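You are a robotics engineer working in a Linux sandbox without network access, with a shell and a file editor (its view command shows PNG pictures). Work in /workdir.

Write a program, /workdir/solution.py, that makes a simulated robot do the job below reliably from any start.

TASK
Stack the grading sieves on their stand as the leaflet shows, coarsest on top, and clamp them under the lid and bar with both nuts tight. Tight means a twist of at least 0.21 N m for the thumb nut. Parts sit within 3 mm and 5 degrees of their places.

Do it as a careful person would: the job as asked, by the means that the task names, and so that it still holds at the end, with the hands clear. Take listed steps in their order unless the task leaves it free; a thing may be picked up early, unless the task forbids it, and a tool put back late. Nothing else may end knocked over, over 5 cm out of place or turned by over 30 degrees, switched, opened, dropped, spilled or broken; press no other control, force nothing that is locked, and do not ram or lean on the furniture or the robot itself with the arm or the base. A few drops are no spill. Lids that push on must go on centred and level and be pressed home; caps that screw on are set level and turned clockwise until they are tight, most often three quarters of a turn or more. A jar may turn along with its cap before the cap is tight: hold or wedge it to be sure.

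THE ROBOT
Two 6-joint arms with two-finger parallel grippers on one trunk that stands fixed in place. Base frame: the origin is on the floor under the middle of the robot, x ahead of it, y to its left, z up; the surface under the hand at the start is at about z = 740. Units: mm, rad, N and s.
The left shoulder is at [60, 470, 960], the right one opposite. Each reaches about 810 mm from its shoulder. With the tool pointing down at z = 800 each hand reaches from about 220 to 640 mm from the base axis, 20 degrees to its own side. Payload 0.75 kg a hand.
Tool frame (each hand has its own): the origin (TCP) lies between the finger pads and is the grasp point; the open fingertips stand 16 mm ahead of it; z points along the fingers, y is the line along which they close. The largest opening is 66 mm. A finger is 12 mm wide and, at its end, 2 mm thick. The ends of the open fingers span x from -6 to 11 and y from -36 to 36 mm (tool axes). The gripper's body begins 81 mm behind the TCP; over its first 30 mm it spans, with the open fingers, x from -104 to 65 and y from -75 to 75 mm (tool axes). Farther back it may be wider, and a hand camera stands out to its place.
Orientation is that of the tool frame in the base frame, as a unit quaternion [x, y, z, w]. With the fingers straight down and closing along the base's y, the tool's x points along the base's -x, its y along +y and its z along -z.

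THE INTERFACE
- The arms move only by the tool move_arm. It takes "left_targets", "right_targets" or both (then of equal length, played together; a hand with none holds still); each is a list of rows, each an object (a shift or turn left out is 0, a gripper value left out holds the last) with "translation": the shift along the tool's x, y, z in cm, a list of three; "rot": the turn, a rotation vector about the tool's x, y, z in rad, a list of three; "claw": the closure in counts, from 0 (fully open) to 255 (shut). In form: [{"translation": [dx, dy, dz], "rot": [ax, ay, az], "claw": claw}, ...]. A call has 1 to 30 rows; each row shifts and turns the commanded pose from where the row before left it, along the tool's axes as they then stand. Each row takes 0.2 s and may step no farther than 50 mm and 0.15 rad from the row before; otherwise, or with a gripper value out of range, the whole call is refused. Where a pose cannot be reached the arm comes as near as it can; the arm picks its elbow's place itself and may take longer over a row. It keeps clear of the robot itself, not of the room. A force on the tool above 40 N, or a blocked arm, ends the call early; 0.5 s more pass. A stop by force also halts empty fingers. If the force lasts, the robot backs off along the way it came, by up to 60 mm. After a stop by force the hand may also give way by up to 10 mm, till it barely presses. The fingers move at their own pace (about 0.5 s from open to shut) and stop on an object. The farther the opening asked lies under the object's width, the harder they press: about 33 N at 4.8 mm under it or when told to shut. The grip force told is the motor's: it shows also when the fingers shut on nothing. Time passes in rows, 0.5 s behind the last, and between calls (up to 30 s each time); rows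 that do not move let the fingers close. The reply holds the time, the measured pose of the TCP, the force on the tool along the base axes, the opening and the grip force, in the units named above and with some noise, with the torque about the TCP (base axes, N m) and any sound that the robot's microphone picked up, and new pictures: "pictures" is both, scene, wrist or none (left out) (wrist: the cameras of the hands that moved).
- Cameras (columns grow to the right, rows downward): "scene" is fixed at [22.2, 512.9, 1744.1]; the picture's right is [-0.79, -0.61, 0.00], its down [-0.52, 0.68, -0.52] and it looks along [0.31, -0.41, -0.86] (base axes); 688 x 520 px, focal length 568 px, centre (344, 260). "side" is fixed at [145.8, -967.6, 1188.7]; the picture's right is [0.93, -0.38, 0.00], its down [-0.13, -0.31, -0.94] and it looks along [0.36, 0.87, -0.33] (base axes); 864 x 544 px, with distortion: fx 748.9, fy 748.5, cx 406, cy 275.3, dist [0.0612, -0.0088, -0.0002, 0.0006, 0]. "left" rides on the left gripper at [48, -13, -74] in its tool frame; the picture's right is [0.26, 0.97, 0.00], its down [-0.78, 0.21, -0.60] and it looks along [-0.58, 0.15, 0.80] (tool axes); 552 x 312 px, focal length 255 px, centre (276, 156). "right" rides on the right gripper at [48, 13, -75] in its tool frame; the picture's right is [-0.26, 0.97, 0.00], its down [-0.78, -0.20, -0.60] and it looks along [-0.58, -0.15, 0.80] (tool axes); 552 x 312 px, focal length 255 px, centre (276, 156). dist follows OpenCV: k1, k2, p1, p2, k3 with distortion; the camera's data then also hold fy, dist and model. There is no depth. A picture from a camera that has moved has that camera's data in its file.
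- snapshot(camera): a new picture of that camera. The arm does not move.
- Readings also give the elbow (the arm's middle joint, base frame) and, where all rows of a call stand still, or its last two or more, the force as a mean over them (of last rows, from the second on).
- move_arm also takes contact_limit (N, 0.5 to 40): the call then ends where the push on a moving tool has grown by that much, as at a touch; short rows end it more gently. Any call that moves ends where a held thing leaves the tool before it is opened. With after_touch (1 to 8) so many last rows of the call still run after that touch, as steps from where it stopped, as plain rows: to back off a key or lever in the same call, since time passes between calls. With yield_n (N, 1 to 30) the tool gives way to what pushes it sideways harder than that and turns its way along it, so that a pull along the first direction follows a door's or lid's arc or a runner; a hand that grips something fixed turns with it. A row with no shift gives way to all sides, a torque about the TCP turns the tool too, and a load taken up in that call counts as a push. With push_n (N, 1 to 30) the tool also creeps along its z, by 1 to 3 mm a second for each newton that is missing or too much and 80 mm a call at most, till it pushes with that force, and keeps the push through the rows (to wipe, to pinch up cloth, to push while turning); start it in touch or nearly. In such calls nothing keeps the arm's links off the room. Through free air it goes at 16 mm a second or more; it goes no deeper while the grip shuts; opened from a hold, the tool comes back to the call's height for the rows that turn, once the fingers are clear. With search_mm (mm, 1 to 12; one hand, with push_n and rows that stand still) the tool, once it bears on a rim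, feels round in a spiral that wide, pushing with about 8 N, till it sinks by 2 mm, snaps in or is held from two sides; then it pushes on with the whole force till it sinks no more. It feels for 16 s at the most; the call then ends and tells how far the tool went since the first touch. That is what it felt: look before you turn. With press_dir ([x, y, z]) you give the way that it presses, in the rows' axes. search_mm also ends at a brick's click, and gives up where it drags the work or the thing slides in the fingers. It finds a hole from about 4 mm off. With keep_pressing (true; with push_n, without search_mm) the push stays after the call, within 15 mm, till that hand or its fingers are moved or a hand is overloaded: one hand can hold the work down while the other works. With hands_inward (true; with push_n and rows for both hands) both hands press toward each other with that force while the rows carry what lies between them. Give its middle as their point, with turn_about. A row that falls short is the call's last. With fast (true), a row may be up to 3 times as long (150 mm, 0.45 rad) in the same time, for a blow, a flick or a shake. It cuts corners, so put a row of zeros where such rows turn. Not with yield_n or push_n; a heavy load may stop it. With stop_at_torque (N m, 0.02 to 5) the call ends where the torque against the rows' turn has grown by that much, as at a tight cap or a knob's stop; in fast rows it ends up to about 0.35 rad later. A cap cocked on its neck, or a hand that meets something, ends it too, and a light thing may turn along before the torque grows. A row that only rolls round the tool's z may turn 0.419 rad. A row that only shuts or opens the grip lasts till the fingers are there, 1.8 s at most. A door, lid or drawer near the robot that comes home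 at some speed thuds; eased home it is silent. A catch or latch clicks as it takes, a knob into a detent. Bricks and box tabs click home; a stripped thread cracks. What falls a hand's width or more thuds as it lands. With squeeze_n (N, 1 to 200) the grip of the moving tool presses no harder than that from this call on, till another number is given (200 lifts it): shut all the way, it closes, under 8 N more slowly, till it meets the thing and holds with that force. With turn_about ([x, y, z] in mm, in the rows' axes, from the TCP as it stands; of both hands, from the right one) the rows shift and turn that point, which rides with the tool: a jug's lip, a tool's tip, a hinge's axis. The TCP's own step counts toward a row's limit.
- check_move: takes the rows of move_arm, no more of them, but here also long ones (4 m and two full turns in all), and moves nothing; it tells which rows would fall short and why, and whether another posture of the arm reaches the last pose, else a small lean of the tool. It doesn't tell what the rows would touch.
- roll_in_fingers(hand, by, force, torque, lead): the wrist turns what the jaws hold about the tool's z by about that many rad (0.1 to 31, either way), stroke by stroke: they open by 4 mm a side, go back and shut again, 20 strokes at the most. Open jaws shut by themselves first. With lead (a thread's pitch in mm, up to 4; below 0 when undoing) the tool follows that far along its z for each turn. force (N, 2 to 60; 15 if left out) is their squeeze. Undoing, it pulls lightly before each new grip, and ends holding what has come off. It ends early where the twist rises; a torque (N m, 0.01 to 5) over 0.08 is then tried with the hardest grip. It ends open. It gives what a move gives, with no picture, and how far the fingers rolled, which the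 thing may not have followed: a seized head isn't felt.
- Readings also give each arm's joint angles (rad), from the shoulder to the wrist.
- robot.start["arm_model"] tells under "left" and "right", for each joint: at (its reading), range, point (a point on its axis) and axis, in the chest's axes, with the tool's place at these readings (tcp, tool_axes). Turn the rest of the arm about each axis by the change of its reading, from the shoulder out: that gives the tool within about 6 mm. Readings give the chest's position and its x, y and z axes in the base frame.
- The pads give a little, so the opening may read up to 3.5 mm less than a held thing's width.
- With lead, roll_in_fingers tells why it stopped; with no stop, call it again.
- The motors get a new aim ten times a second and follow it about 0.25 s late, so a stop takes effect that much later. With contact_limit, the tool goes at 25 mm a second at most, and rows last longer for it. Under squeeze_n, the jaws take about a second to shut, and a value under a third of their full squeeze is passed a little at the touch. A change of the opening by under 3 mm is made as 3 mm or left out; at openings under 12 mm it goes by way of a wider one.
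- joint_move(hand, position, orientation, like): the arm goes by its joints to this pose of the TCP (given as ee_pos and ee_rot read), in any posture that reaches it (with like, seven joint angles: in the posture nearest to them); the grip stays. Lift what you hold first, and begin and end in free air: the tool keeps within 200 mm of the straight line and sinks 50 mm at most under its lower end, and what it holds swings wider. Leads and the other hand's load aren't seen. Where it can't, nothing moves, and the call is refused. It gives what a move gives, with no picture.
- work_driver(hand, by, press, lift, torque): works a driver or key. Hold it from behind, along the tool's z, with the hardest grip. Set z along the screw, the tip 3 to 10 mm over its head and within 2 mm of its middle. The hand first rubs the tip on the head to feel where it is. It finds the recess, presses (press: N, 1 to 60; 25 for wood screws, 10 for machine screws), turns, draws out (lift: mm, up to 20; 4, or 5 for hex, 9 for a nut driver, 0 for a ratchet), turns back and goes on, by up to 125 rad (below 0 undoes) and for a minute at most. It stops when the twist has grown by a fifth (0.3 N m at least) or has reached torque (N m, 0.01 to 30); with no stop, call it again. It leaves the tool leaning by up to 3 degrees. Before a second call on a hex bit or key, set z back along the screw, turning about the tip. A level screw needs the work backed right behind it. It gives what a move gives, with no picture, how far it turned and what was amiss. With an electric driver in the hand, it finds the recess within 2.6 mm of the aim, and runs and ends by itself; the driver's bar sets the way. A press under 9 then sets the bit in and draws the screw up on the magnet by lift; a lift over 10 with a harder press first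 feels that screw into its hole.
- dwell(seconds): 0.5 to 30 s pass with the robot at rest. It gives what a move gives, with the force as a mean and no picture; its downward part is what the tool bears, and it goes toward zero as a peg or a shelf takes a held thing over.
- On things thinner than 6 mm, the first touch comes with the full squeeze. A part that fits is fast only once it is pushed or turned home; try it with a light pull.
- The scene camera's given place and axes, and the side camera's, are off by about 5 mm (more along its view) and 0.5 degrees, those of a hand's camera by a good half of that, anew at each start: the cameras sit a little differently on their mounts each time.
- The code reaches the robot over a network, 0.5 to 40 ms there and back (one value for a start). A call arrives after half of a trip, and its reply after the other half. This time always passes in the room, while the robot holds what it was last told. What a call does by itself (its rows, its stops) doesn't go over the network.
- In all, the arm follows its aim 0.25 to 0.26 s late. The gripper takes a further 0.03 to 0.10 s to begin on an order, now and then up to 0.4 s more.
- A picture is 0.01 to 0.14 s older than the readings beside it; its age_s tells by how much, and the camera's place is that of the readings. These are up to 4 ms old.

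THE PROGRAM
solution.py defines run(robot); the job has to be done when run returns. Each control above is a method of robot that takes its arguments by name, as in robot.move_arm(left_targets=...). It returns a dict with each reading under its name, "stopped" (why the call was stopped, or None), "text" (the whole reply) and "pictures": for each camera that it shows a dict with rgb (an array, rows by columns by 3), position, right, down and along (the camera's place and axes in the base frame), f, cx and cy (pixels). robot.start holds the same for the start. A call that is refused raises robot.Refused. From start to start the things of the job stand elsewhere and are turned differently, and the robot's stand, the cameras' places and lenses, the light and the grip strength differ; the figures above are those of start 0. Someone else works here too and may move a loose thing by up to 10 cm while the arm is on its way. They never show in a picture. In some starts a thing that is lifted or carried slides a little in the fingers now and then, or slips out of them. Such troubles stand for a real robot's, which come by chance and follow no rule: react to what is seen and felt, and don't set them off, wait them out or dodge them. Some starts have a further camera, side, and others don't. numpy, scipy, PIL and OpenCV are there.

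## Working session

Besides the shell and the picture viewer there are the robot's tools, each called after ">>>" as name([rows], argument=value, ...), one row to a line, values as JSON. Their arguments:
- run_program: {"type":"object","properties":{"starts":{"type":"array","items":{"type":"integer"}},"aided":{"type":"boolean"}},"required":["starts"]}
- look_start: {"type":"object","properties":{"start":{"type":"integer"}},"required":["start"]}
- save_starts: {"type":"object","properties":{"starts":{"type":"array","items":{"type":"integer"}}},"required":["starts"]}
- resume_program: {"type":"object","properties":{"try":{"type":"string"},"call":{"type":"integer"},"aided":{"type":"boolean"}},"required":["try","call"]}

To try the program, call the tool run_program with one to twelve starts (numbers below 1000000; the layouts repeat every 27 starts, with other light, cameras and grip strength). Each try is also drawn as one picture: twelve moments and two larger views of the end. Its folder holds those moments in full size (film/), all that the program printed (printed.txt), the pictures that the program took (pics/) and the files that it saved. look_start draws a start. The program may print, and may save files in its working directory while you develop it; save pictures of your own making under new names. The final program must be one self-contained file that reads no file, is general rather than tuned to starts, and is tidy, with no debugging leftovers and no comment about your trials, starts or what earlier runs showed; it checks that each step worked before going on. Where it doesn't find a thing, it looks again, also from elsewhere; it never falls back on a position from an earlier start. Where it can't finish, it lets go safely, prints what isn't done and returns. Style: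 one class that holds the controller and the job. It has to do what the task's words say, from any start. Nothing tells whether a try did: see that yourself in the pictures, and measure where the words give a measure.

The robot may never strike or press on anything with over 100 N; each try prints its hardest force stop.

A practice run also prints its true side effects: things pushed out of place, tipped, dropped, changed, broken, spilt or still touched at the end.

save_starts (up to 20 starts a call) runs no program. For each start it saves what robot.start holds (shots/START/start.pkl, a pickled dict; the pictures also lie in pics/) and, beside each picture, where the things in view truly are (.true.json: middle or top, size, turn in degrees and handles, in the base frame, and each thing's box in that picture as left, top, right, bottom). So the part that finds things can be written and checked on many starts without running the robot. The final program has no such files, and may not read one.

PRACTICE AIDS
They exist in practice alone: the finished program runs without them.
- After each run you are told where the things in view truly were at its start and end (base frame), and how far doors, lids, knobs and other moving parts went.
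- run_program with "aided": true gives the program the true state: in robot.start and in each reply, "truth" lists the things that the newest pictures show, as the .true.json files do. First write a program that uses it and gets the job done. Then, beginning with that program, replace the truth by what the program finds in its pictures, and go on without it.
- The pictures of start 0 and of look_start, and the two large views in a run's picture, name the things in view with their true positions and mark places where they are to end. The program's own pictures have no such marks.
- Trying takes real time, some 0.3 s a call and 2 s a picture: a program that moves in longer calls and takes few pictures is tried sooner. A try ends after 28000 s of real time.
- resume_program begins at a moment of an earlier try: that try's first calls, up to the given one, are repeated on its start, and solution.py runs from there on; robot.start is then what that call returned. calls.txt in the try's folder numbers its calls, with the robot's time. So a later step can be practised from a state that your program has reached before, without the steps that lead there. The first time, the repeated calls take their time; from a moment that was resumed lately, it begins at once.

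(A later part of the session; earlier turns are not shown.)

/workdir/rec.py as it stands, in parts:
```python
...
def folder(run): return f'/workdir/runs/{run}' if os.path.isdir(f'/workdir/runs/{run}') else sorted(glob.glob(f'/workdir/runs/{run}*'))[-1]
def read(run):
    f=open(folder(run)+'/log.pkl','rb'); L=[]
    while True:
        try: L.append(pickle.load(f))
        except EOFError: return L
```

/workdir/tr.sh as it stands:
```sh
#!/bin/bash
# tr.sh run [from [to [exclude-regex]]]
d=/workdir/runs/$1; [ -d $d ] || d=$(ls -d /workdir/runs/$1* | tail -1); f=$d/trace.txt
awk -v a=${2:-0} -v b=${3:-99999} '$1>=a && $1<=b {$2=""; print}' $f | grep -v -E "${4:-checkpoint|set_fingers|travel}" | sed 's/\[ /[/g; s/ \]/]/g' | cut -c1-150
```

```bash
cd /workdir; export OMP_NUM_THREADS=1; cat > t63.py <<'EOF'
"truth and readings call by call: t63.py run from to"
import rec,sys,numpy as np
np.set_printoptions(precision=1,suppress=True,linewidth=220)
run=sys.argv[1]; L=rec.read(run); f=int(open(rec.folder(run)+'/trace.txt').read().split()[0])
for n in range(int(sys.argv[2]),int(sys.argv[3])+1):
    name,kw,r=L[n-f]
    if not isinstance(r,dict): continue
    arm='left' if 'left_targets' in kw or kw.get('hand')=='left' else 'right'; T=r.get('truth') or []; tcp=np.array(r[arm+'_ee_pos'])
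    g=lambda k:min([t for t in T if k in t['name']],key=lambda t:np.linalg.norm(t['centre']-tcp),default=None)
    s=' '.join('%s%s/%d%s'%(k[:3],np.int32(t['centre']),t['yaw'],'t%d'%t['tilt'] if t.get('tilt') else '') for k in sys.argv[4:] or ('stand','lid','nut') if (t:=g(k)))
    rows=kw.get(arm+'_targets',[])
    print(n,len(rows),'claw' if rows and 'claw' in rows[0] else 'tq' if 'stop_at_torque' in kw else '',tcp,'w%.1f'%r[arm+'_width'],'F',np.array(r[arm+'_ft_force']).round().astype(int),'Mz%.2f'%r[arm+'_moment'][2],s)
EOF
python t63.py 031_start146 668 700; echo; python t63.py 031_start142 900 946
```

```text
668 1  [493.1 148.3 978.2] w54.8 F [0 0 0] Mz0.03 sta[423 160 854]/175 lid[424 159 927]/126 nut[495 154 961]/0
669 14  [492.6 147.9 976.5] w54.8 F [ 8 -6  2] Mz-0.02 sta[423 160 854]/175 lid[424 159 927]/126 nut[495 154 961]/0
670 1  [492.5 147.8 975.6] w54.8 F [-2  1  0] Mz-0.03 sta[423 160 854]/175 lid[424 159 927]/126 nut[495 154 961]/0
671 2 claw [492.4 147.6 975.6] w30.0 F [-1  0  1] Mz-0.01 sta[423 160 854]/175 lid[424 159 927]/126 nut[495 154 961]/0
672 28 tq [492.5 147.9 975.1] w30.0 F [-4  4  1] Mz0.02 sta[423 160 854]/175 lid[424 159 927]/126 nut[495 154 959]/41
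673 2 claw [492.3 147.8 976.4] w55.0 F [-8  6 -4] Mz0.03 sta[423 160 854]/175 lid[424 159 927]/126 nut[495 154 959]/41
674 1  [492.4 147.7 976.5] w55.0 F [-8  5 -3] Mz0.01 sta[423 160 854]/175 lid[424 159 927]/126 nut[495 154 959]/41
675 14  [493.  147.7 972.4] w55.0 F [11 -8  3] Mz0.01 sta[423 160 854]/175 lid[424 159 927]/126 nut[495 154 959]/41
676 1  [492.  148.7 974.5] w55.0 F [ 6 -3 -3] Mz-0.02 sta[423 160 854]/175 lid[424 159 927]/126 nut[495 154 959]/41
677 1  [491.  148.8 968. ] w55.0 F [ 14 -11   1] Mz0.00 sta[423 160 854]/175 lid[424 159 927]/126 nut[495 154 959]/41
678 2 claw [493.3 148.1 970.7] w29.4 F [13 -9  0] Mz0.02 sta[423 162 855]/176t1 lid[421 163 928]/127t1 nut[493 158 961]/22t1
679 28 tq [493.1 148.5 968.4] w29.3 F [ 5 -2  1] Mz-0.11 sta[425 163 854]/177 lid[424 163 927]/128 nut[497 159 959]/-20
680 1  [492.3 148.6 969.2] w29.3 F [ -4   3 -18] Mz-0.08 sta[425 163 855]/177 lid[424 164 927]/128 nut[496 160 960]/-20
681 2 claw [492.6 147.8 976.5] w55.3 F [ 1  0 -4] Mz-0.01 sta[425 163 854]/177 lid[424 164 927]/128 nut[497 160 959]/-20
682 1  [492.8 147.5 978.2] w55.3 F [ 0  0 -4] Mz0.02 sta[425 163 854]/177 lid[424 164 927]/128 nut[497 160 959]/-20
683 2  [493.7 146.8 979.3] w55.3 F [ 15 -11   2] Mz-0.01 sta[425 163 854]/177 lid[424 164 927]/128 nut[497 160 959]/-20
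684 1  [492.3 153.9 979.8] w55.3 F [ 16 -12   4] Mz0.01 sta[425 163 854]/177 lid[424 164 927]/128 nut[497 160 959]/-20
685 2  [493.3 155.1 975.2] w55.3 F [ 6 -4  4] Mz0.01 sta[425 163 854]/177 lid[424 164 927]/128 nut[497 160 959]/-20
686 1  [493.7 155.5 975. ] w55.3 F [ 3 -2  2] Mz0.00 sta[425 163 854]/177 lid[424 164 927]/128 nut[497 160 959]/-20
687 1  [493.6 155.3 975.2] w55.3 F [-9  6 -2] Mz0.00 sta[425 163 854]/177 lid[424 164 927]/128 nut[497 160 959]/-20
688 1  [494.9 152.6 975.4] w55.3 F [ 3 -2  1] Mz0.02 sta[425 163 854]/177 lid[424 164 927]/128 nut[497 160 959]/-20
689 1  [492.4 153.3 975.2] w55.3 F [-6  4 -1] Mz0.00 sta[425 163 854]/177 lid[424 164 927]/128 nut[497 160 959]/-20
690 1  [493.7 155.  975.4] w55.3 F [-6  5 -2] Mz0.01 sta[425 163 854]/177 lid[424 164 927]/128 nut[497 160 959]/-20
691 1  [495.3 154.5 978.1] w55.3 F [-7  4 -1] Mz0.02 sta[425 163 854]/177 lid[424 164 927]/128 nut[497 160 959]/-20
692 1  [494.9 153.7 975.4] w55.3 F [ 6 -4  4] Mz0.01 sta[425 163 854]/177 lid[424 164 927]/128 nut[497 160 959]/-20
693 0  [495.1 154.8 974.8] w55.3 F [-7  5 -4] Mz0.02 sta[425 163 854]/177 lid[424 164 927]/128 nut[497 160 959]/-20
694 2 claw [494.7 154.3 975. ] w30.2 F [-6  5  0] Mz0.01 sta[425 163 854]/177 lid[424 164 927]/128 nut[497 160 959]/-20
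695 11 tq [494.4 154.  974.8] w30.2 F [-14  10  -3] Mz0.05 sta[425 163 854]/177 lid[424 164 927]/128 nut[497 160 959]/-43
696 2 claw [495.8 153.9 975.1] w55.2 F [ 5 -3  2] Mz-0.01 sta[425 163 854]/177 lid[424 164 927]/128 nut[497 160 959]/-43
697 1  [495.7 153.9 975.1] w55.2 F [ 5 -3  1] Mz0.04 sta[425 163 854]/177 lid[424 164 927]/128 nut[497 160 959]/-43
698 1  [495.9 153.4 973.9] w55.2 F [ 5 -4  1] Mz0.03 sta[425 163 854]/177 lid[424 164 927]/128 nut[497 160 959]/-43
699 1  [493.7 155.2 974. ] w55.2 F [ 0 -1 -4] Mz-0.03 sta[425 163 854]/177 lid[424 164 927]/128 nut[497 160 959]/-43
700 1  [495.  153.8 974. ] w55.2 F [ 6 -5  3] Mz-0.01 sta[425 163 854]/177 lid[424 164 927]/128 nut[497 160 959]/-43

900 14  [424.8  99.6 975.1] w54.9 F [ 4 -5  2] Mz0.02 sta[474 157 854]/-133 lid[474 157 927]/-164 nut[425 105 961]/6
901 1  [423.9  99.8 974.7] w54.9 F [ 1 -1 -1] Mz-0.02 sta[474 157 854]/-133 lid[474 157 927]/-164 nut[425 105 961]/6
902 1  [424.8  99.2 974.8] w54.9 F [ 5 -5  3] Mz0.00 sta[474 157 854]/-133 lid[474 157 927]/-164 nut[425 105 961]/6
903 2 claw [423.9  98.3 974.5] w30.8 F [  8 -10   6] Mz0.00 sta[474 157 854]/-133 lid[474 157 927]/-163 nut[425 104 961]/6
904 28 tq [424.1  98.7 973.5] w30.8 F [ 6 -6  4] Mz0.05 sta[474 157 854]/-133 lid[474 157 927]/-163 nut[425 104 959]/46
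905 2 claw [424.5  99.2 973.4] w54.9 F [ 6 -6  1] Mz0.04 sta[474 157 854]/-133 lid[474 157 927]/-163 nut[425 104 959]/46
906 1  [424.7  99.3 973.4] w54.9 F [ 5 -6  2] Mz0.00 sta[474 157 854]/-133 lid[474 157 927]/-163 nut[425 104 959]/46
907 14  [423.9 100.9 973.3] w54.9 F [-3  3 -2] Mz-0.01 sta[474 157 854]/-133 lid[474 157 927]/-163 nut[425 104 959]/46
908 1  [424.3  98.3 976.4] w54.9 F [-9  8 -4] Mz0.00 sta[474 157 854]/-133 lid[474 157 927]/-163 nut[425 104 959]/46
909 1  [424.8 100.8 973.1] w54.9 F [ 8 -7  3] Mz0.01 sta[474 157 854]/-133 lid[474 157 927]/-163 nut[425 104 959]/46
910 1  [423.1  99.3 972.7] w54.9 F [ 5 -6  2] Mz0.01 sta[474 157 854]/-133 lid[474 157 927]/-163 nut[425 104 959]/46
911 1  [423.3  99.8 972.7] w54.9 F [ 2 -1  1] Mz0.01 sta[474 157 854]/-133 lid[474 157 927]/-163 nut[425 104 959]/46
912 2 claw [423.1  99.5 972.7] w30.6 F [ 3 -4  1] Mz0.00 sta[474 157 854]/-133 lid[474 157 927]/-163 nut[425 104 959]/46
913 28 tq [423.2  99.  972.1] w30.6 F [ 2 -2  1] Mz-0.19 sta[474 157 854]/-133 lid[474 157 927]/-163 nut[425 104 959]/153
914 1  [423.1  99.  972.2] w30.6 F [ 5 -6 -6] Mz-0.12 sta[474 157 854]/-133 lid[474 157 927]/-163 nut[425 104 959]/153
915 2 claw [423.6  98.9 973.6] w55.5 F [ 2 -3 -4] Mz-0.01 sta[474 157 854]/-133 lid[474 157 927]/-163 nut[425 104 959]/153
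916 1  [423.7  98.9 973.9] w55.5 F [ 3 -3 -4] Mz0.01 sta[474 157 854]/-133 lid[474 157 927]/-163 nut[425 104 959]/153
917 2 claw [423.6  98.5 975.6] w65.5 F [-1  1 -5] Mz0.05 sta[474 157 854]/-133 lid[474 157 927]/-163 nut[425 104 959]/153
918 0  [423.8  98.8 975.7] w65.5 F [-2  2  0] Mz0.03 sta[474 157 854]/-133 lid[474 157 927]/-163 nut[425 104 959]/153
919 6  [ 423.8   99.4 1009.4] w65.5 F [-12  11  -5] Mz0.01 sta[474 157 854]/-133 lid[474 157 927]/-163 nut[425 104 959]/153
920 2 claw [ 424.    99.8 1009. ] w55.5 F [-11  12  -5] Mz0.00 sta[474 157 854]/-133 lid[474 157 927]/-163 nut[425 104 959]/153
921 30  [421.8  93.1 991.8] w55.5 F [ 3 -2  4] Mz0.00 sta[474 157 854]/-133 lid[474 157 927]/-163 nut[425 104 959]/153
922 4  [421.   92.4 987.7] w55.5 F [ 2 -2  3] Mz0.00 sta[474 157 854]/-133 lid[474 157 927]/-163 nut[425 104 959]/153
923 1  [421.   92.4 987.6] w55.5 F [ 2 -2  3] Mz0.01 sta[474 157 854]/-133 lid[474 157 927]/-163 nut[425 104 959]/153
924 8  [423.2  98.3 973.6] w55.5 F [ 13 -14   2] Mz0.02 sta[474 157 854]/-133 lid[474 157 927]/-163 nut[425 104 959]/153
925 8  [422.9  98.5 973.3] w55.5 F [ 8 -9  1] Mz0.01 sta[474 157 854]/-133 lid[474 157 927]/-163 nut[425 104 959]/153
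926 1  [422.9  98.6 973.4] w55.5 F [ 5 -7 -2] Mz0.04 sta[474 157 854]/-133 lid[474 157 927]/-163 nut[425 104 959]/153
927 8  [422.3  99.6 973.9] w55.5 F [ 0  1 -3] Mz0.00 sta[474 157 854]/-133 lid[474 157 927]/-163 nut[425 104 959]/153
928 1  [422.   99.9 974.1] w55.5 F [ 0  1 -3] Mz-0.02 sta[474 157 854]/-133 lid[474 157 927]/-163 nut[425 104 959]/153
929 1  [423.   99.  974.5] w55.5 F [ 3 -4 -1] Mz0.00 sta[474 157 854]/-133 lid[474 157 927]/-163 nut[425 104 959]/153
930 1  [423.   98.9 974.1] w55.5 F [-3  3 -4] Mz0.02 sta[474 157 854]/-133 lid[474 157 927]/-163 nut[425 104 959]/153
931 2 claw [423.2  99.2 974.2] w30.6 F [-4  4  0] Mz0.01 sta[474 157 854]/-133 lid[474 157 927]/-163 nut[425 104 959]/153
932 28 tq [423.8  98.3 974.1] w30.0 F [ 9 -8  4] Mz-0.35 sta[474 157 854]/-133 lid[474 157 927]/-163 nut[425 104 959]/142
933 1  [423.6  98.3 974.2] w30.0 F [ 5 -6 -8] Mz-0.32 sta[474 157 854]/-133 lid[474 157 927]/-163 nut[425 104 959]/143
934 2 claw [423.2  98.7 975.2] w55.0 F [ 2 -2 -4] Mz-0.02 sta[474 157 854]/-133 lid[474 157 927]/-163 nut[425 104 959]/143
935 1  [423.2  98.6 975.5] w55.0 F [ 1 -2 -4] Mz-0.01 sta[474 157 854]/-133 lid[474 157 927]/-163 nut[425 104 959]/143
936 1  [423.1  98.6 977. ] w55.0 F [-2  2 -6] Mz-0.01 sta[474 157 854]/-133 lid[474 157 927]/-163 nut[425 104 959]/143
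937 1  [424.5  98.4 977.2] w55.0 F [0 0 0] Mz-0.01 sta[474 157 854]/-133 lid[474 157 927]/-163 nut[425 104 959]/143
938 1  [423.3 100.5 977.3] w55.0 F [-7  8 -3] Mz-0.02 sta[474 157 854]/-133 lid[474 157 927]/-163 nut[425 104 959]/143
939 1  [423.8  97.6 977.2] w55.0 F [0 2 1] Mz0.02 sta[474 157 854]/-133 lid[474 157 927]/-163 nut[425 104 959]/143
940 1  [423.4  99.7 974.1] w55.0 F [-6  6 -2] Mz-0.02 sta[474 157 854]/-133 lid[474 157 927]/-163 nut[425 104 959]/143
941 0  [423.7 100.  974.1] w55.0 F [-2  2 -2] Mz0.01 sta[474 157 854]/-133 lid[474 157 927]/-163 nut[425 104 959]/143
942 2 claw [423.   99.4 974.1] w29.9 F [ 1 -1  0] Mz0.00 sta[474 157 854]/-133 lid[474 157 927]/-163 nut[425 104 959]/143
943 11 tq [423.1  99.3 974.1] w29.9 F [  8 -10   5] Mz-0.21 sta[474 157 854]/-133 lid[474 157 927]/-163 nut[425 104 959]/142
944 1  [422.9  99.3 974.2] w29.9 F [ 4 -4 -7] Mz-0.20 sta[474 157 854]/-133 lid[474 157 927]/-163 nut[425 104 959]/143
945 2 claw [423.6  99.3 975.3] w54.9 F [ 1 -2 -4] Mz0.00 sta[474 157 854]/-133 lid[474 157 927]/-163 nut[425 104 959]/143
946 1  [423.7  99.2 975.6] w54.9 F [ 2 -2 -4] Mz0.01 sta[474 157 854]/-133 lid[474 157 927]/-163 nut[425 104 959]/143
```

```bash
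cd /workdir; export OMP_NUM_THREADS=1; ./tr.sh 031_start142 770 866 'checkpoint|set_fingers|travel' | cut -c1-150 | awk '!/sight second nut/ || !seen[$1]++' ; ./tr.sh 031_start142 905 917 | cut -c1-150
```

```text
771  sight lid [468.9 156.9 914.3] d[3.1 -2.3 0.1] t0.0 y44.2 m0.60 s0.55 err[-5.1 -1.1 -0.2] T0/-164.0
771  best_sight bar NONE
773  see_tip second nut
773  best_sight stud [420.1 107.9 951.3] d[3. 1.5 0.] t0.0 y-0.0 m0.62 s0.62
773  take second nut plan(left lean -10 strain 1.1)
776  sight second nut [409.4 664.4 744.8] d[2.1 -0.8 4.8] t0.0 y-59.7 m0.97 s0.97 err[-5.6 -1.6 4.8] T0/-176.0
778  sight second nut [409.2 664.5 743.5] d[-0.2 0.1 3.5] t0.0 y-59.7 m0.94 s0.94 err[-5.8 -1.5 3.5] T0/-176.0
778  grasp second nut plan(left lean -10 strain 1.1) 45
779  settle True 1 miss [-0.2 0.1 -1.2] [0. -0.1 0.] F [3.7 0.8 4.2]
780  settle True 0 miss [0.5 0.6 -0.6] [-0. -0.3 0.1] F [1.2 -0.1 3.2]
784  sight second nut [407.9 664.8 786.5] d[0.1 0.7 -1.1] t1.3 y-59.5 m0.85 s0.60 err[-6.2 -1.4 2.5] T1/-176.0
784  held [-1.8 0.5 22.] [-1.5 -9.6 -0.2] w 30.2
784  bring second nut
786  sight second nut [360.2 167.8 994.4] d[0. 0.1 -0.1] t0.1 y-136.3 m0.65 s0.42 err[-5.7 -1.2 2.4] T3/104.0
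786  held [-1.6 0.5 23.3] [-1.2 -6.6 -0.2] w 29.9
788  slip_on second nut
789  sight second nut [419.8 107.6 973.8] d[-0.1 -0.2 0.1] t0.3 y-136.1 m0.57 s0.40 err[-6.2 -1.5 0.8] T1/104.0
789  held [-1.7 0.6 23.1] [-1.2 -6.5 -0.2] w 29.9
792  settle True 3 miss [-0.1 0.2 -0.5] [-0.2 0.1 0.1] F [6.8 -7.7 0.8]
794  sight second nut [420.2 107.8 969.9] d[-0. -0. 0.] t0.9 y-136.0 m0.58 s0.41 err[-5.9 -2.1 0.9] T1/104.0
794  held [-1.8 0.6 23.1] [-1.2 -6.5 -0.2] w 29.9
794  misfit second nut 0.8 [-0.1 0.1 0.] [-0.4 -0.6 0.6]
796  feel 2.5 [2.6 2.5 7.5] F [-3.7 3.6 -1.6]
797  sight second nut [424.1 110.5 966.6] d[0.3 -0.4 0.2] t3.4 y-134.8 m0.50 s0.34 err[-4.3 -1.2 -0.4] T21/106.0
797  held [-3.4 1. 22.5] [-0.1 -11.2 -0.1] w 29.9
797  misfit second nut 10.0 [0.3 0.9 0.] [2.4 0.9 8.6]
800  settle True 1 miss [-0.8 -0.1 0.7] [-0.5 -0.3 -0.1] F [9.7 -10.8 2.2]
802  sight second nut [420. 110. 968.1] d[-0.1 0. -0.1] t0.7 y-135.8 m0.49 s0.33 err[-5.1 -2. 0.1] T16/105.0
802  held [-4.1 0.7 21.8] [-0.4 -16.6 -0.1] w 29.9
802  misfit second nut 0.7 [0.5 0.7 0.] [-1.4 1.2 -0.7]
803  STOPPED stopped in row 2 (left hand): it sank and bears again, or is held from two sides; the commanded pose is now the measured one
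804  feel 2.5 [-5.6 6.8 4.4] F [1.6 -1.8 0.1]
805  sight second nut [415. 115.2 962.8] d[0.1 -0. 0.1] t5.3 y-135.7 m0.50 s0.33 err[-5.8 -2.1 0.7] T15/105.0
805  held [-4.2 0.5 20.8] [-0.6 -20. -0.2] w 29.9
805  misfit second nut 7.5 [0.4 0.9 0.] [-6. 6.7 5.4]
808  settle True 1 miss [-0.6 0.2 -1.3] [0. 0.3 0.1] F [-7.2 8.4 -1.6]
810  sight second nut [422.9 106.1 968.4] d[-0.2 -0.1 -0.] t1.2 y-136.2 m0.59 s0.39 err[-5.2 -1.8 0.4] T7/104.0
810  held [-4.6 0.3 21.3] [0.2 -19.4 -0.] w 29.9
810  misfit second nut -1.2 [-0.1 -0. 0.] [2.3 -2.1 -1.4]
812  feel 2.5 [0.2 -4.4 9.8] F [-3.8 4.7 -1.5]
813  sight second nut [420.7 103.9 968.1] d[-0. -0.1 -0.1] t0.9 y-135.9 m0.54 s0.36 err[-6.3 -2.2 1.1] T8/104.0
813  held [-4.6 0.2 21.5] [0.8 -19. 0.1] w 29.9
813  misfit second nut 10.1 [0. -0.3 0.] [0.2 -4.3 9.6]
815  !! slip_on RuntimeError('the second nut does not go over the stud')
815  recover
816  settle True 0 miss [0.9 1.3 2.3] [0.2 -0.4 0.3] F [-9.7 13.9 -6.8]
816  set_aside
816  set_down [468. 544. 748.]
818  sight second nut [466.7 542.5 797.5] d[-0.2 -0.2 -0.1] t0.3 y0.2 m0.54 s0.39 err[-6.3 -0.5 1.5] T9/-120.0
818  held [-5.5 -0.1 21.5] [1.3 -23.3 0.1] w 29.9
819  settle True 0 miss [1.3 -1.5 -0.6] [-0.3 -0. -0.1] F [-11.2 -1.4 1.6]
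820  let_go
822  settle True 0 miss [0.5 0.3 1.3] [0.1 -0.1 -0.1] F [-0.1 0.5 -6.]
823  sight second nut [468.7 544.7 750.8] d[1.3 0.2 2.8] t0.0 y-0.2 m0.95 s0.95 err[-5.3 -0.3 2.8] T0/-121.0
823  mount second nut
823  see_support second nut plan(left lean 0 strain 0.1)
826  sight lid [468.8 156.6 913.8] d[-3.6 -2.2 -0.5] t0.1 y44.2 m0.60 s0.55 err[-5.2 -1.4 -0.7] T0/-164.0
826  best_sight bar NONE
828  see_tip second nut
828  best_sight stud [419. 105.9 950.8] d[2. -0.3 0.] t0.0 y0.0 m0.54 s0.54
828  take second nut plan(left lean 0 strain 0.1)
831  sight second nut [467.4 544.9 751.2] d[-1.3 0.2 3.2] t0.0 y-0.2 m0.94 s0.94 err[-6.6 -0.1 3.2] T0/-121.0
833  sight second nut [467.8 544.9 750.6] d[0.4 -0. 2.6] t0.0 y-0.2 m0.93 s0.93 err[-6.2 -0.1 2.6] T0/-121.0
833  grasp second nut plan(left lean 0 strain 0.1) 45
834  settle True 1 miss [1.1 -0.7 0.4] [-0.2 -0.2 0.9] F [2.9 0.6 3.2]
835  settle True 0 miss [1.1 -0.1 0.4] [-0.1 -0.1 -0.3] F [2.7 0.3 3.4]
839  sight second nut [467.7 545.2 794.2] d[-0.1 -0. -0.5] t2.3 y-0.3 m0.81 s0.57 err[-6.3 -0.5 1.1] T0/-121.0
839  held [0.2 -0. 19.7] [2.4 0.3 0.3] w 29.9
839  bring second nut
841  sight second nut [359.2 166.6 993.9] d[-0.3 -0.4 0.2] t0.3 y-76.0 m0.69 s0.47 err[-5.9 -1.4 0.9] T3/163.0
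841  held [-0.1 -0.5 19.5] [2.4 0.3 0.3] w 29.9
843  slip_on second nut
844  sight second nut [418.4 106.2 973.] d[-0.1 -0. -0.1] t0.2 y-76.2 m0.69 s0.48 err[-6.5 -0.8 0.] T2/163.0
844  held [-0.1 -0.6 19.5] [2.4 0.3 0.3] w 29.9
844  settle True 0 miss [0. 0.7 -0.2] [-0.2 -0.1 0.2] F [12.5 -14.3 3.6]
846  sight second nut [418.6 106. 968.3] d[-0.1 0. 0.] t0.8 y-75.8 m0.67 s0.45 err[-6.5 -1. -0.7] T3/164.0
846  held [0.4 -0.5 19.3] [2.3 1.2 0.4] w 29.9
846  misfit second nut -0.1 [-0.1 -0.1 0.] [-0.2 -0.1 -0.3]
847  STOPPED stopped in row 2 (left hand): it sank and bears again, or is held from two sides; the commanded pose is now the measured one
848  feel 2.5 [-0. -2.4 0.5] F [6.2 -8.2 9.]
849  sight second nut [418.8 104.1 958.3] d[0. 0. 0.] t1.2 y-75.6 m0.61 s0.43 err[-6.2 -0.7 0.3] T0/164.0
849  held [0.9 -0.4 19.1] [2.4 3.3 0.4] w 30.0
849  misfit second nut 0.9 [0.1 -0.1 0.] [-0.1 -1.9 0.6]
849  let_go
851  settle True 0 miss [-0.1 -0.3 0.4] [-0. -0. -0.1] F [-0.4 1.2 -4.8]
852  sight second nut [418.1 104.2 959.7] d[-0.7 -0.3 1.2] t0.0 y-75.6 m0.84 s0.84 err[-6.9 -0.8 1.7] T0/164.0
852  misfit second nut 1.9 [-0. -0. 0.] [-0.7 -2.3 1.9]
852  centre second nut plan(left lean 0 strain 0.1)
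852  tighten second nut
855  sight second nut [418.4 103. 960.2] d[0.3 -1.2 2.4] t0.2 y-75.6 m0.72 s0.72 err[-6.6 -2. 2.2] T0/164.0
856  centre_camera left second nut
857  roll True q-0.32 M [-0.17, -0.16, -0.01] w 55.0
858  sight second nut [419.2 104.2 958.2] d[0.8 1.2 -2.1] t0.3 y-75.6 m0.81 s0.81 err[-5.8 -0.8 0.2] T0/164.0
860  sight second nut [418.8 103.9 957.9] d[-0.4 -0.3 -0.2] t0.2 y-75.6 m0.77 s0.75 err[-6.3 -1.1 -0.1] T0/164.0
860  camera [-4.2 -0.3 1.4]
863  settle True 3 miss [0.5 -0.7 -0.7] [0.2 0.1 0.1] F [7.6 -7.8 -0.2]
866  roll True q-2.79 M [-0.06, 0.21, 0.05] w 30.6
906  sight second nut [419.4 103.7 952.1] d[0.1 0. -0.8] t0.1 y-75.6 m0.81 s0.81 err[-5.6 -0.3 1.1] T0/46.0
907  stroke left second nut 5.60 0.20 0.14 -> False
910  settle True 3 miss [0.7 0.2 1.4] [0.5 -0.3 -0.] F [4.9 -5.8 2.1]
913  STOPPED stopped in row 23 (left hand): the torque grew by the amount asked; the commanded pose is now the measured one
914  roll False q-1.64 M [-0.01, 0.19, -0.12] w 30.6
916  sight second nut [415.7 96.7 942.] d[-3.7 -7. -10.2] t0.3 y-75.6 m0.42 s0.42 err[-9.3 -7.3 -9.] T0/153.0
916  !! stroke RuntimeError('the second nut has moved out of the middle of the hand')
916  recover
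```

```bash
cd /workdir; cat src/d_vision.py
```

```text
    # ----- pictures -----

    def develop(self, reply, camera):
        """Turn a camera's picture into a view: balanced colours, colour labels and the fingers' mask."""
        picture = reply['pictures'][camera]
        rgb = cv2.GaussianBlur(picture['rgb'].astype(np.float32), (0, 0), 0.6)
        rgb *= self.white_balance(camera, rgb)
        view = SimpleNamespace(rgb=rgb, focal=picture['f'], arm=None,
                               centre=np.array([picture['cx'], picture['cy']]) - 0.5,
                               free=np.pad(np.ones(np.array(rgb.shape[:2]) - 6, np.uint8), 3))
        smooth = cv2.GaussianBlur(chroma(rgb), (0, 0), 0.5)
        view.label = np.uint8(np.linalg.norm(smooth[..., None, :] - np.float32(list(PAINTS.values())), axis=-1).argmin(-1))
        view.eye, view.axes = camera_pose(picture)
        for arm in self.arms:
            if arm.name == camera:
                view.arm, view.joints, view.width = arm, self.reading(arm), self.opening(arm)
                self.aim_view(view)
                self.mask_fingers(view)
        return view

    def white_balance(self, camera, rgb):
        """The gains that give the table top its known colour, kept as a running median for each camera."""
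        pixels = rgb[::3, ::3].reshape(-1, 3)
        pixels = pixels[(pixels[:, 1] > 45) & (pixels[:, 1] < 230)]
        ratios = pixels / pixels[:, 1:2]
        ratios = ratios[(ratios[:, 0] < 0.87) & (ratios[:, 2] < 0.93)]
        mode, near = TABLE_RGB, []
        for reach in (0.14, 0.1, 0.06, 0.06):
            near = ratios[np.linalg.norm(ratios - mode, axis=1) < reach]
            mode = np.median(near, 0) if len(near) else mode
        gains = self.gains.setdefault(camera, [])
        if len(near) > 300:
            gains.append(TABLE_RGB / mode)
        return np.float32(np.median(gains, 0) if gains else np.ones(3))

    def aim_view(self, view):
        """Place a hand's view by the present calibration."""
        arm = view.arm
        view.tcp, view.tool = forward(arm, view.joints + arm.error[:6])
        view.eye = view.tcp + view.tool @ (arm.mount[0] + arm.error[6:9])
        view.axes = view.tool @ from_vector(arm.error[9:]) @ arm.mount[1]

    def mask_fingers(self, view):
        covered = np.zeros_like(view.free)
        for side in (1, -1):
            corners = finger(view.width, side)
            points = (corners[:, None] + np.linspace(0, 1, 25)[:, None, None, None] * (corners - corners[:, None]))
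            pixels, depth = self.project(view, view.tcp + points.reshape(-1, 3) @ view.tool.T)
            cv2.fillConvexPoly(covered, cv2.convexHull(np.int32(pixels[depth > 8])), 1)
        dark = (view.label == LABELS.index('grey')) | (view.rgb.max(-1) < 45)
        view.free &= 1 - cv2.dilate(cv2.dilate(covered, np.ones((15, 15))) & dark | cv2.erode(covered, np.ones((15, 15))),
                                    np.ones((5, 5)))

    @staticmethod
    def project(view, points):
        seen = (points - view.eye) @ view.axes
        return seen[..., :2] / np.maximum(seen[..., 2:], 1) * view.focal + view.centre, seen[..., 2]

    def visible(self, view, points):
        pixels, depth = self.project(view, points)
        return (depth > 20) & (sample(view.free, np.clip(pixels, -5, 5000)) > 0)

    # ----- finding things in plan views -----

    def plan_view(self, views, height, paints):
        """The share of each group of paints at each cell of a level plane, and how well the cell was seen."""
        points = np.dstack([GRID_X, GRID_Y, np.full(GRID_X.shape, height)]).astype(np.float32)
        shares, seen = np.zeros((len(paints),) + GRID_X.shape, np.float32), np.zeros(GRID_X.shape, np.float32)
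        for view in views:
            pixels, depth = self.project(view, points)
            pixels = np.clip(pixels, -5, 5000).astype(np.float32)
            label = cv2.remap((view.label + 1) * view.free, pixels, None, cv2.INTER_NEAREST)
            steep = (view.eye[2] - height) / np.linalg.norm(points - view.eye, axis=-1)
            weight = np.where((label > 0) & (depth > 20) & (steep > 0.45), steep ** 6, 0)
            seen += weight
            for share, group in zip(shares, paints):
                share += weight * np.isin(label, [LABELS.index(paint) + 1 for paint in group])
        return shares / np.maximum(seen, 1e-6), seen

    def candidates(self, part, views, near=None, reach=130):
        """The likeliest poses of a part that lies on the table, best first."""
        paint = part.name if part.kind == 'sieve' else 'grey'
        height = (TABLE + BOARD) / 2 + (MIDDLE[part.kind] if part.kind != 'bar' else 18)
        (own, bare), seen = self.plan_view(views, height, [[paint], ['table', 'board']])
        inside = self.room.inside if self.room else np.full(GRID_X.shape, 99)
        seen = np.float32((seen > 0) & (inside > -3))
        if part.kind == 'sieve':
            own, bare = cv2.dilate(own, np.ones((3, 3))), 1 - own
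        yaws = np.arange(0, 180, 6) * DEG if part.kind in ('stand', 'bar') else [0.0]
        scores = []
        for yaw in yaws:
            score = 1
            for image, kernel in zip((own, bare), stencil(part.kind, yaw)):
                kernel = np.float32(kernel / kernel.sum())
                score = score * cv2.filter2D(image * seen, -1, kernel) / (0.7 * cv2.filter2D(seen, -1, kernel) + 0.3)
            scores.append(score)
        best, which = np.max(scores, 0), np.argmax(scores, 0)
        best[inside < -3] = 0
        if near is not None:
            best[np.hypot(GRID_X - near[0], GRID_Y - near[1]) > reach] = 0
        if part.kind == 'nut':
            others = [footprint(other) for other in self.things() if other is not part]
            best[prism_gap(np.dstack([GRID_X, GRID_Y]), others).min(-1, initial=99) < 4] = 0
        found = []
        while len(found) < 5 and best.max() > 0.3:
            cell = np.unravel_index(best.argmax(), best.shape)
            place = np.array([GRID_X[cell], GRID_Y[cell], 0.0])
            place[2] = self.surface(place) + (BAR_LIFT if part.kind == 'bar' else 0)
            found.append(SimpleNamespace(place=place, axes=turn(2, yaws[which[cell]]), score=float(best[cell])))
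            best[np.hypot(GRID_X - place[0], GRID_Y - place[1]) < (25 if part.kind == 'nut' else 70)] = 0
        return found

    # ----- fitting outlines -----

    def edges(self, view, part, place, axes, window):
        """Edges across the part's outline within so many pixels: how good, how far off, and how a move shifts them."""
        steps = np.arange(-window - 2, window + 2.1, 0.5)
        scores, misses, rows, total = [], [], [], 0
        for test, outline in outlines(part, axes.T @ (view.eye - place)):
            total += len(outline)
            outline = outline @ axes.T
            outline = outline[self.visible(view, place + outline[:, 0])] if len(outline) else outline
            if not len(outline):
                continue
            points = place + outline[:, 0]
            pixels, depth = self.project(view, points)
            along = self.project(view, points + (0.4 if part.kind in ('nut', 'tip') else 1.0) * outline[:, 1])[0] - pixels
            normals = unit(along[:, ::-1] * [1, -1])
            normals *= np.sign(((self.project(view, points + 0.1 * outline[:, 2])[0] - pixels) * normals).sum(1))[:, None]
            across = pixels[:, None] + steps[:, None] * normals[:, None]
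            rgb = np.median([sample(view.rgb, across + k * along[:, None]) for k in (-1.8, -0.9, 0, 0.9, 1.8)], 0)
            change = np.linalg.norm(rgb[:, 2:] - rgb[:, :-2], axis=2)
            before, peak, after = change[:, 2:-4], change[:, 3:-3], change[:, 4:-2]
            like = np.array([likeness(rgb, option) for option in test.split(' or ')])
            drop = (like[..., :-8] - like[..., 8:]).max(0)
            found = (peak >= before) & (peak >= after) & (drop > 0.1) & (sample(view.free, across)[:, 4:-4] > 0)
            scores.append(found * np.sqrt(peak) * np.minimum(drop, 0.8))
            misses.append(steps[4:-4] + 0.25 * (before - after) / np.minimum(before - 2 * peak + after, -1e-6))
            lever = np.column_stack([normals * view.focal, -((pixels - view.centre) * normals).sum(1)])
            lever = lever / depth[:, None] @ view.axes.T
            rows.append(np.hstack([lever, np.cross(outline[:, 0] - MIDDLE[part.kind] * axes[:, 2], lever)]))
        if sum(map(len, rows)) < 12:
            return None
        return SimpleNamespace(score=np.vstack(scores), miss=np.vstack(misses), rows=np.vstack(rows), steps=steps[4:-4], total=total)

    @staticmethod
    def likeliest_move(edges, spread):
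        """The move of a part, out of many tried, that lays most of its outline on edges."""
        random = np.random.default_rng(0)
        score = edges.score / (0.6 * edges.score.max(1, keepdims=True) + 0.6)
        moves, scatter = np.zeros((1, 6)), 1.3
        for blur in np.geomspace(max(edges.steps[-1] / 6, 1.2), 0.8, 4):
            moves = moves[random.integers(len(moves), size=1500)] + scatter * random.normal(size=(1500, 6))
            field = (score[:, None] * np.exp(-0.5 * ((edges.steps[:, None] - edges.steps) / blur) ** 2)).max(2)
            index = np.rint(2 * (edges.rows @ spread @ moves.T - edges.steps[0])).astype(int) + 1
            value = np.take_along_axis(np.pad(field, ((0, 0), (1, 1))), index.clip(0, len(edges.steps) + 1), 1).sum(0)
            moves, scatter = moves[np.argsort(0.4 * (moves ** 2).sum(1) - value)[:25]], scatter * 0.42
        return spread @ moves[0]

    def fit(self, view, part, guess, spread):
        """Fit a part's outline to a view. spread: the shifts and turns from the guess that are still likely."""
        spread, offset = np.diag(spread) if np.ndim(spread) == 1 else spread, MIDDLE[part.kind] * UP
        prior = np.linalg.inv(spread @ spread.T)
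        middle, axes, moved = guess.place + guess.axes @ offset, guess.axes, np.zeros(6)
        widest = np.clip(3 * abs(spread[:3]).max() * view.focal / np.linalg.norm(middle - view.eye), 5, 32)
        for stage, window in enumerate((widest, widest / 2 + 2, 3.0, 2.5)):
            edges = self.edges(view, part, middle - axes @ offset, axes, window)
            if edges is None or edges.score.any(1).sum() < 12:
                return None
            if stage < 2:
                step = self.likeliest_move(edges, spread / (1 + stage))
            else:
                found = edges.score.any(1)
                pick = (edges.score * np.exp(-0.5 * (edges.steps / window) ** 2))[found].argmax(1)
                miss, rows = edges.miss[found, pick], edges.rows[found]
                step, scale = np.zeros(6), window * 0.3
                for _ in range(6):
                    weight = 1 / (1 + ((miss - rows @ step) / scale) ** 2) ** 2 / scale ** 2
                    information = rows.T @ (rows * weight[:, None]) + prior
                    step = np.linalg.solve(information, rows.T @ (weight * miss) - prior @ moved)
            middle, axes, moved = middle + step[:3], from_vector(step[3:]) @ axes, moved + step
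        good = (abs(miss - rows @ step) < 1.0).sum()
        return SimpleNamespace(place=middle - axes @ offset, axes=axes, middle=middle, doubt=np.linalg.inv(information),
                               match=good / len(found), share=good / edges.total, view=view)

    # ----- calibration -----

    def remember(self, part, fit):
        """Keep where a hand's camera saw a resting part, as evidence for the calibration."""
        view = fit.view
        ray = view.axes.T @ (fit.middle - view.eye)
        doubt = view.axes.T @ fit.doubt[:3, :3] @ view.axes * 2 + np.outer(ray, ray) * 0.008 ** 2
        doubt += np.eye(3) * (0.5 ** 2 + ray @ ray * 0.002 ** 2)
        self.sightings.append(SimpleNamespace(view=SimpleNamespace(arm=view.arm, joints=view.joints), ray=ray,
                                              whiten=np.linalg.cholesky(np.linalg.inv(doubt)).T, mark=part.mark))

    def calibrate(self):
        """Find the joints' zero errors and the cameras' seats that make all the sightings agree."""
        marks = list({id(s.mark): s.mark for s in self.sightings}.values())
        column = {id(mark): 24 + 3 * k for k, mark in enumerate(marks)}
        spread = np.tile(np.r_[np.array([1.5, 1.5, 2, 3, 3, 3]) * DEG, [2.0] * 3, [0.3 * DEG] * 3], 2)
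        for softness in (30, 10, 4, 2.5, 2.5):
            size = 24 + 3 * len(marks)
            normal, right = np.zeros((size, size)), np.zeros(size)
            normal[:24, :24] = np.diag(spread ** -2)
            right[:24] = -np.concatenate([arm.error for arm in self.arms]) * spread ** -2
            for mark in marks:
                k = column[id(mark)]
                sure = np.array([100.0, 100.0, mark.doubt]) ** -2
                sure[2] /= 1 + ((mark.height - mark.point[2]) / mark.doubt / softness) ** 2
                normal[k:k + 3, k:k + 3] += np.diag(sure)
                right[k + 2] += sure[2] * (mark.height - mark.point[2])
            for sighting in self.sightings:
                view, arm, point = sighting.view, sighting.view.arm, sighting.mark.point
                self.aim_view(view)
                whiten = sighting.whiten @ view.axes.T
                miss = whiten @ (point - view.eye - view.axes @ sighting.ray)
                rows = whiten @ np.hstack([jacobian(arm, view.joints + arm.error[:6], point)[:3], view.tool,
                                           np.cross(view.tool.T, point - view.eye).T, -np.eye(3)])
                weight = 1 / (1 + miss @ miss / softness ** 2)
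                index = np.r_[12 * self.arms.index(arm) + np.arange(12), column[id(sighting.mark)] + np.arange(3)]
                normal[np.ix_(index, index)] += weight * rows.T @ rows
                right[index] += weight * rows.T @ miss
                sighting.miss = np.linalg.norm(miss)
            step = np.linalg.solve(normal, right)
            for k, arm in enumerate(self.arms):
                arm.error = arm.error + step[12 * k:12 * k + 12]
            for mark in marks:
                mark.point = mark.point + step[column[id(mark)]:][:3]
        self.doubt = np.sqrt(np.diag(np.linalg.inv(normal))[:24])

    # ----- knowing where things are -----

    def sight(self, view, part, guess, spread=(5, 5, 4, 0.08, 0.08, 0.06), least=0.3):
        """A fit that is good enough to trust, with at least this share of the outline seen, or None."""
        spins = turn(2, np.array([0, 15, 30] if part.kind == 'nut' else [0]) * DEG)
        fits = [self.fit(view, part, SimpleNamespace(place=guess.place, axes=guess.axes @ spin), spread) for spin in spins]
        fit = max(filter(None, fits), key=lambda fit: fit.share, default=None)
        if fit is None or fit.match < 0.4 or fit.share < least:
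            return None
        if part.kind not in ('bar', 'stand', 'studs'):
            fit.axes = swung(guess.axes, fit.axes[:, 2])
        if part.kind in ('pan', 'lid') and least >= 0.3:
            knob, disc = (np.median(sample(view.rgb, self.project(view, fit.place + ring[:, 0] @ fit.axes.T)[0]))
                          for ring in (circle(8, KNOB_TOP - 3), circle(32, LID_TOP)))
            if (knob < 0.55 * disc) != (part.kind == 'lid'):
                return None
        return fit

    def sight_lying(self, view, part, guess, least=0.2):
        """A fit of a resting part: lying flat, unless it clearly does not."""
        place = guess.place + MIDDLE[part.kind] * (guess.axes[:, 2] - UP)
        flat, loose = SimpleNamespace(place=place, axes=swung(guess.axes, UP)), not self.on_stand(place)
        if loose:
            place[2] = self.surface(place) + (BAR_LIFT if part.kind == 'bar' else 0)
        fits = [self.sight(view, part, flat, (5, 5, 2, 0.004, 0.004, 0.1), least=least),
                self.sight(view, part, guess, (5, 5, 4, 0.15, 0.15, 0.1), least=least)]
        if part.kind == 'nut' and loose and not any(fit and fit.match > 0.72 for fit in fits):
            fits += [self.sight(view, part, pose, (4, 4, 2, 0.15, 0.15, 0.15), least=0.5) for pose in tumbles(flat)]
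        fit = max(filter(None, fits), key=lambda fit: fit.share * (1.12 if fit is fits[0] else 1), default=None)
        if fit and part.kind == 'nut':
            fit.axes = swung(guess.axes, fit.axes[:, 2])
        return fit

    def best_sight(self, views, part, guesses, spread, least):
        fits = [self.sight(view, part, guess, spread, least) for view in views for guess in guesses]
        return max(filter(None, fits), key=lambda fit: fit.share * fit.match, default=None)

    def hunt(self, views, part, reach, least=0.25):
        """The best fit of an upright part within this reach of where it was, or None."""
        steps = np.arange(-reach, reach + 1, 20)
        yaws = np.arange(-1 - reach // 40, 2 + reach // 40) * 0.17 if part.kind == 'stand' else [0]
        guesses = [SimpleNamespace(place=part.place + [x, y, 0], axes=turn(2, yaw) @ part.axes)
                   for x in steps for y in steps for yaw in yaws]
        return self.best_sight(views, part, guesses, (7, 7, 2, 0.005, 0.005, 0.06), least)

    def locate(self, part, views, near=None):
        """Search the views for a part that lies on the table; True if it was found."""
        best, most = [], 0.3 if part.kind == 'nut' else 0.0
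        for guess in self.candidates(part, views, near):
            spread = (6, 6, 4, 0.1, 0.1, 0.08) if part.kind != 'stand' else (6, 6, 2, 0.01, 0.01, 0.08)
            if part.kind == 'nut' and near is not None:
                fits = [fit for fit in (self.sight_lying(view, part, guess, 0.3) for view in views) if fit]
            else:
                fits = [fit for fit in (self.sight(view, part, guess, spread) for view in views) if fit]
            evidence = guess.score * max((fit.share * fit.match for fit in fits), default=0)
            if evidence > most:
                best, most = fits, evidence
        if best:
            self.accept(part, best, anew=True)
        return bool(best)

    def accept(self, part, fits, anew=False):
        """Take a part's pose from its surest fit, and let the hands' fits count toward the calibration."""
        fit = min(fits, key=lambda fit: np.trace(fit.doubt[:3, :3]) + (0 if fit.view.arm else 100))
        if anew or part.mark is None or apart(fit.middle, part.mark.point) > 8:
            part.mark = SimpleNamespace(point=fit.middle, height=fit.middle[2], doubt=50.0)
        part.place, part.axes = fit.place, fit.axes
        self.rest_mark(part)
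        for fit in fits:
            if fit.view.arm:
                self.remember(part, fit)

    def rest_mark(self, part):
        """Tell the calibration how high a part must lie, where that is known."""
        reach = {'nut': NUT_RADIUS, 'bar': 0, 'stand': 0}.get(part.kind, RADIUS - 3)
        low, high = self.surface(part.place, -0.3 * reach), self.surface(part.place, reach)
        rest = (low + high) / 2 + (BAR_LIFT if part.kind == 'bar' else 0)
        if abs(part.place[2] - rest) < 12 and tilt(part.axes) < 0.3:
            part.mark.height = rest + MIDDLE[part.kind]
            part.mark.doubt = 1.0 if low == high and self.room else 4.0

    def sweep(self, arm):
        """Views of the table from all over an arm's side."""
        self.take_turn(arm)
        views = []
        for pose in SURVEY:
            self.travel(arm, self.posture(arm, *pose))
            views.append(self.look(arm))
        return views

    def survey(self):
        """Calibrate the arms on the sieves, then find everything and map the room."""
        for arm in self.arms:
            self.move(arm, [self.lifted(arm, self.joints(arm), 1035), self.posture(arm, 15, 250, 1040)])
            arm.parked = True
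        views = [view for arm in self.arms for view in self.sweep(arm)]
        self.understand(views, [self.overlook()])

    def understand(self, views, fixed):
        for part in self.layers[1:7]:
            fits = [self.sight(view, part, guess, (8, 8, 12, 0.08, 0.08, 0.01)) for view in views
                    if (view.label == LABELS.index(part.name)).sum() > 150 for guess in self.candidates(part, [view])[:1]]
            fits = [fit for fit in fits if fit]
            if fits:
                point = np.median([fit.middle for fit in fits], 0)
                part.mark = SimpleNamespace(point=point, height=BOARD - 1 + MIDDLE['sieve'], doubt=3.0)
                for fit in fits:
                    self.remember(part, fit)
        for _ in range(2):
            self.calibrate()
            self.sightings = []
            for view in views:
                self.aim_view(view)
            for part in [self.stand] + self.parts:
                part.place = None
            for part in [self.stand] + self.parts:
                self.locate(part, views) or self.locate(part, fixed)
            self.map_room(views + fixed)
        self.calibrate()
        for part in self.things():
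            part.place = part.mark.point - MIDDLE[part.kind] * part.axes[:, 2]
```

```bash
cd /workdir; export OMP_NUM_THREADS=1; cat sv.py | head -40; cat > t64.py <<'EOF'
"nut sightings during tightening that jump; and the TCP's jump at relax before each grip"
import rec,sys,re,numpy as np
J=[]
for run in sys.argv[1:]:
    on=False; n=0
    for l in open(rec.folder(run)+'/trace.txt'):
        w=l.split()
        if w[2]=='stroke': on=True
        if w[2] in('mount','recover'): on=False
        if on and w[2]=='sight' and 'nut' in l:
            n+=1; m=re.search(r'd\[(.*?)\].* m([\d.]+)',l)
            if not m: print(run,l.strip()); continue
            d=np.array(m[1].split(),float)
            if np.hypot(*d[:2])>2.2 or abs(d[2]+.6)>3.2 or float(m[2])<.5: print(run,w[0],np.round(d,1),m[2])
    L=rec.read(run)
    for i,(name,kw,r) in enumerate(L):
        if name=='move_arm' and 'stop_at_torque' in kw:
            arm='left' if 'left_targets' in kw else 'right'; p=lambda k:np.array(L[i-k][2][arm+'_ee_pos']); J.append(p(2)-p(3))
            if np.abs(J[-1]).max()>3: print(run,i,'relax jump',J[-1].round(1))
J=np.array(J); print(len(J),np.percentile(np.hypot(*J[:,:2].T),[50,90,99,100]),np.percentile(J[:,2],[0,1,10,50,90,99,100]))
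EOF
python t64.py $(ls runs | grep -E '^03[01]_' | grep -v start64) $(ls runs | grep -E '^027_' | grep -v start66)
```

```text
"show sights: python sv.py run zoom half call[:name] ...   cyan = guess, magenta = result"
from vt import *
import pickle, zlib
def sights(run):
    f=open(rec.folder(run)+'/sights.pkl','rb'); S=[]
    while True:
        try: S.append(pickle.load(f))
        except EOFError: return S
def first_call(run): return int(open(rec.folder(run)+'/trace.txt').readline().split()[0])
def kindpart(name,kind): return SimpleNamespace(name=name,kind=kind)
def rebuild(run,L,s,v=None):
    n,name,kind,eye,axes,free,guess,res=s
    i=n-first_call(run)
    while not L[i][2].get('pictures'): i-=1
    cam=min(L[i][2]['pictures'],key=lambda c:np.linalg.norm(L[i][2]['pictures'][c]['position']-eye))
    if v is None:
        v=V(L[0][2] if 'left' in L[0][2]['pictures'] and 'right' in L[0][2]['pictures'] else tools.load(0))
    if 'left_width' in L[i][2]: v.now=L[i][2]
    w=v.develop(L[i][2],cam); w.eye,w.axes=eye,axes; w.free=np.frombuffer(zlib.decompress(free),'u1').reshape(w.free.shape); w.truth=L[i][2].get('truth',[]); w.raw=L[i][2]['pictures'][cam]['rgb']
    return v,w
def show(v,w,part,poses,k,half,text='',gain=1.0):
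    im=np.clip(up(w.raw,k)*gain,0,255).astype('u1'); c,_=cv2.findContours(up(w.free,k,cv2.INTER_NEAREST),cv2.RETR_LIST,cv2.CHAIN_APPROX_NONE); cv2.drawContours(im,c,-1,(255,255,0),1)
    for p,col in zip(poses,[(0,255,255),(255,0,255),(0,255,0)]):
        if p is not None: overlay(v,w,part,SimpleNamespace(place=p[0],axes=p[1]),im,k,col)
    if half:
        u=v.project(w,poses[0][0]+8*UP)[0]; u=np.clip(u,half,np.array([552,312])-half).astype(int); im=im[(u[1]-half)*k:(u[1]+half)*k,(u[0]-half)*k:(u[0]+half)*k]
    return label(im.copy(),text)
if __name__=='__main__':
    run,k,half=sys.argv[1],int(sys.argv[2]),int(sys.argv[3]); L=rec.read(run); S=sights(run); ims=[]
    import os
    for a in sys.argv[4:]:
        n,_,name=a.partition(':')
        for s in [s for s in S if s[0]==int(n) and name in s[1]][-1:]:
            if 1:
                v,w=rebuild(run,L,s); ims.append(show(v,w,kindpart(*s[1:3]),s[6:8],k,half,f'{n} {s[1]}',float(os.environ.get('GAIN',1))))
    save('a',grid(ims,max(1,min(len(ims),(1700 if half else 2300)//ims[0].shape[1]))))
030_start113 663 relax jump [ 0.8 -1.   3.9]
030_start126 715 [-3.4 -0.3 -5.1] 0.56
030_start126 722 [1.8 0.2 2.9] 0.73
030_start126 611 relax jump [ 0.5 -0.2  3.7]
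030_start132 627 relax jump [ 1.3 -0.8  3.1]
030_start133 563 [ 2.5 -0.9 -0.8] 0.76
030_start136 657 relax jump [-0.1 -0.1 -3.3]
030_start39 868 [-5.3 -4.  -8. ] 0.44
030_start39 877 [1.5 5.6 7.1] 0.83
030_start39 716 relax jump [-0.2  0.1 -3.6]
031_start140 771 [ 2.5  0.2 -0.9] 0.74
031_start140 755 relax jump [ 0.4 -0.5  4.1]
031_start142 916 [ -3.7  -7.  -10.2] 0.42
031_start142 722 relax jump [ 0.6 -0.6 -5.5]
031_start142 754 relax jump [ 0.   0.1 -3.2]
031_start146 682 [1.5 6.  0.1] 0.83
031_start146 666 relax jump [ 0.7 -0.8  3.5]
031_start146 679 relax jump [-1.   0.1 -6.5]
031_start150 596 [ 0.3  3.8 -0.8] 0.80
031_start150 594 relax jump [ 0.4  0.2 -3.1]
031_start152 535 [ 3.3 -1.3 -1. ] 0.86
031_start152 564 [ 3.2 -0.8 -1.7] 0.89
027_start59 602 relax jump [-0.2  0.2 -3.1]
027_start61 817 [-2.8  0.8 -0.5] 0.70
027_start64 547 relax jump [-0.3 -0.7  3.5]
550 [0.4 0.9 1.7 2.2] [-6.5 -3.1 -1.1  0.   0.4  2.9  4.1]
```

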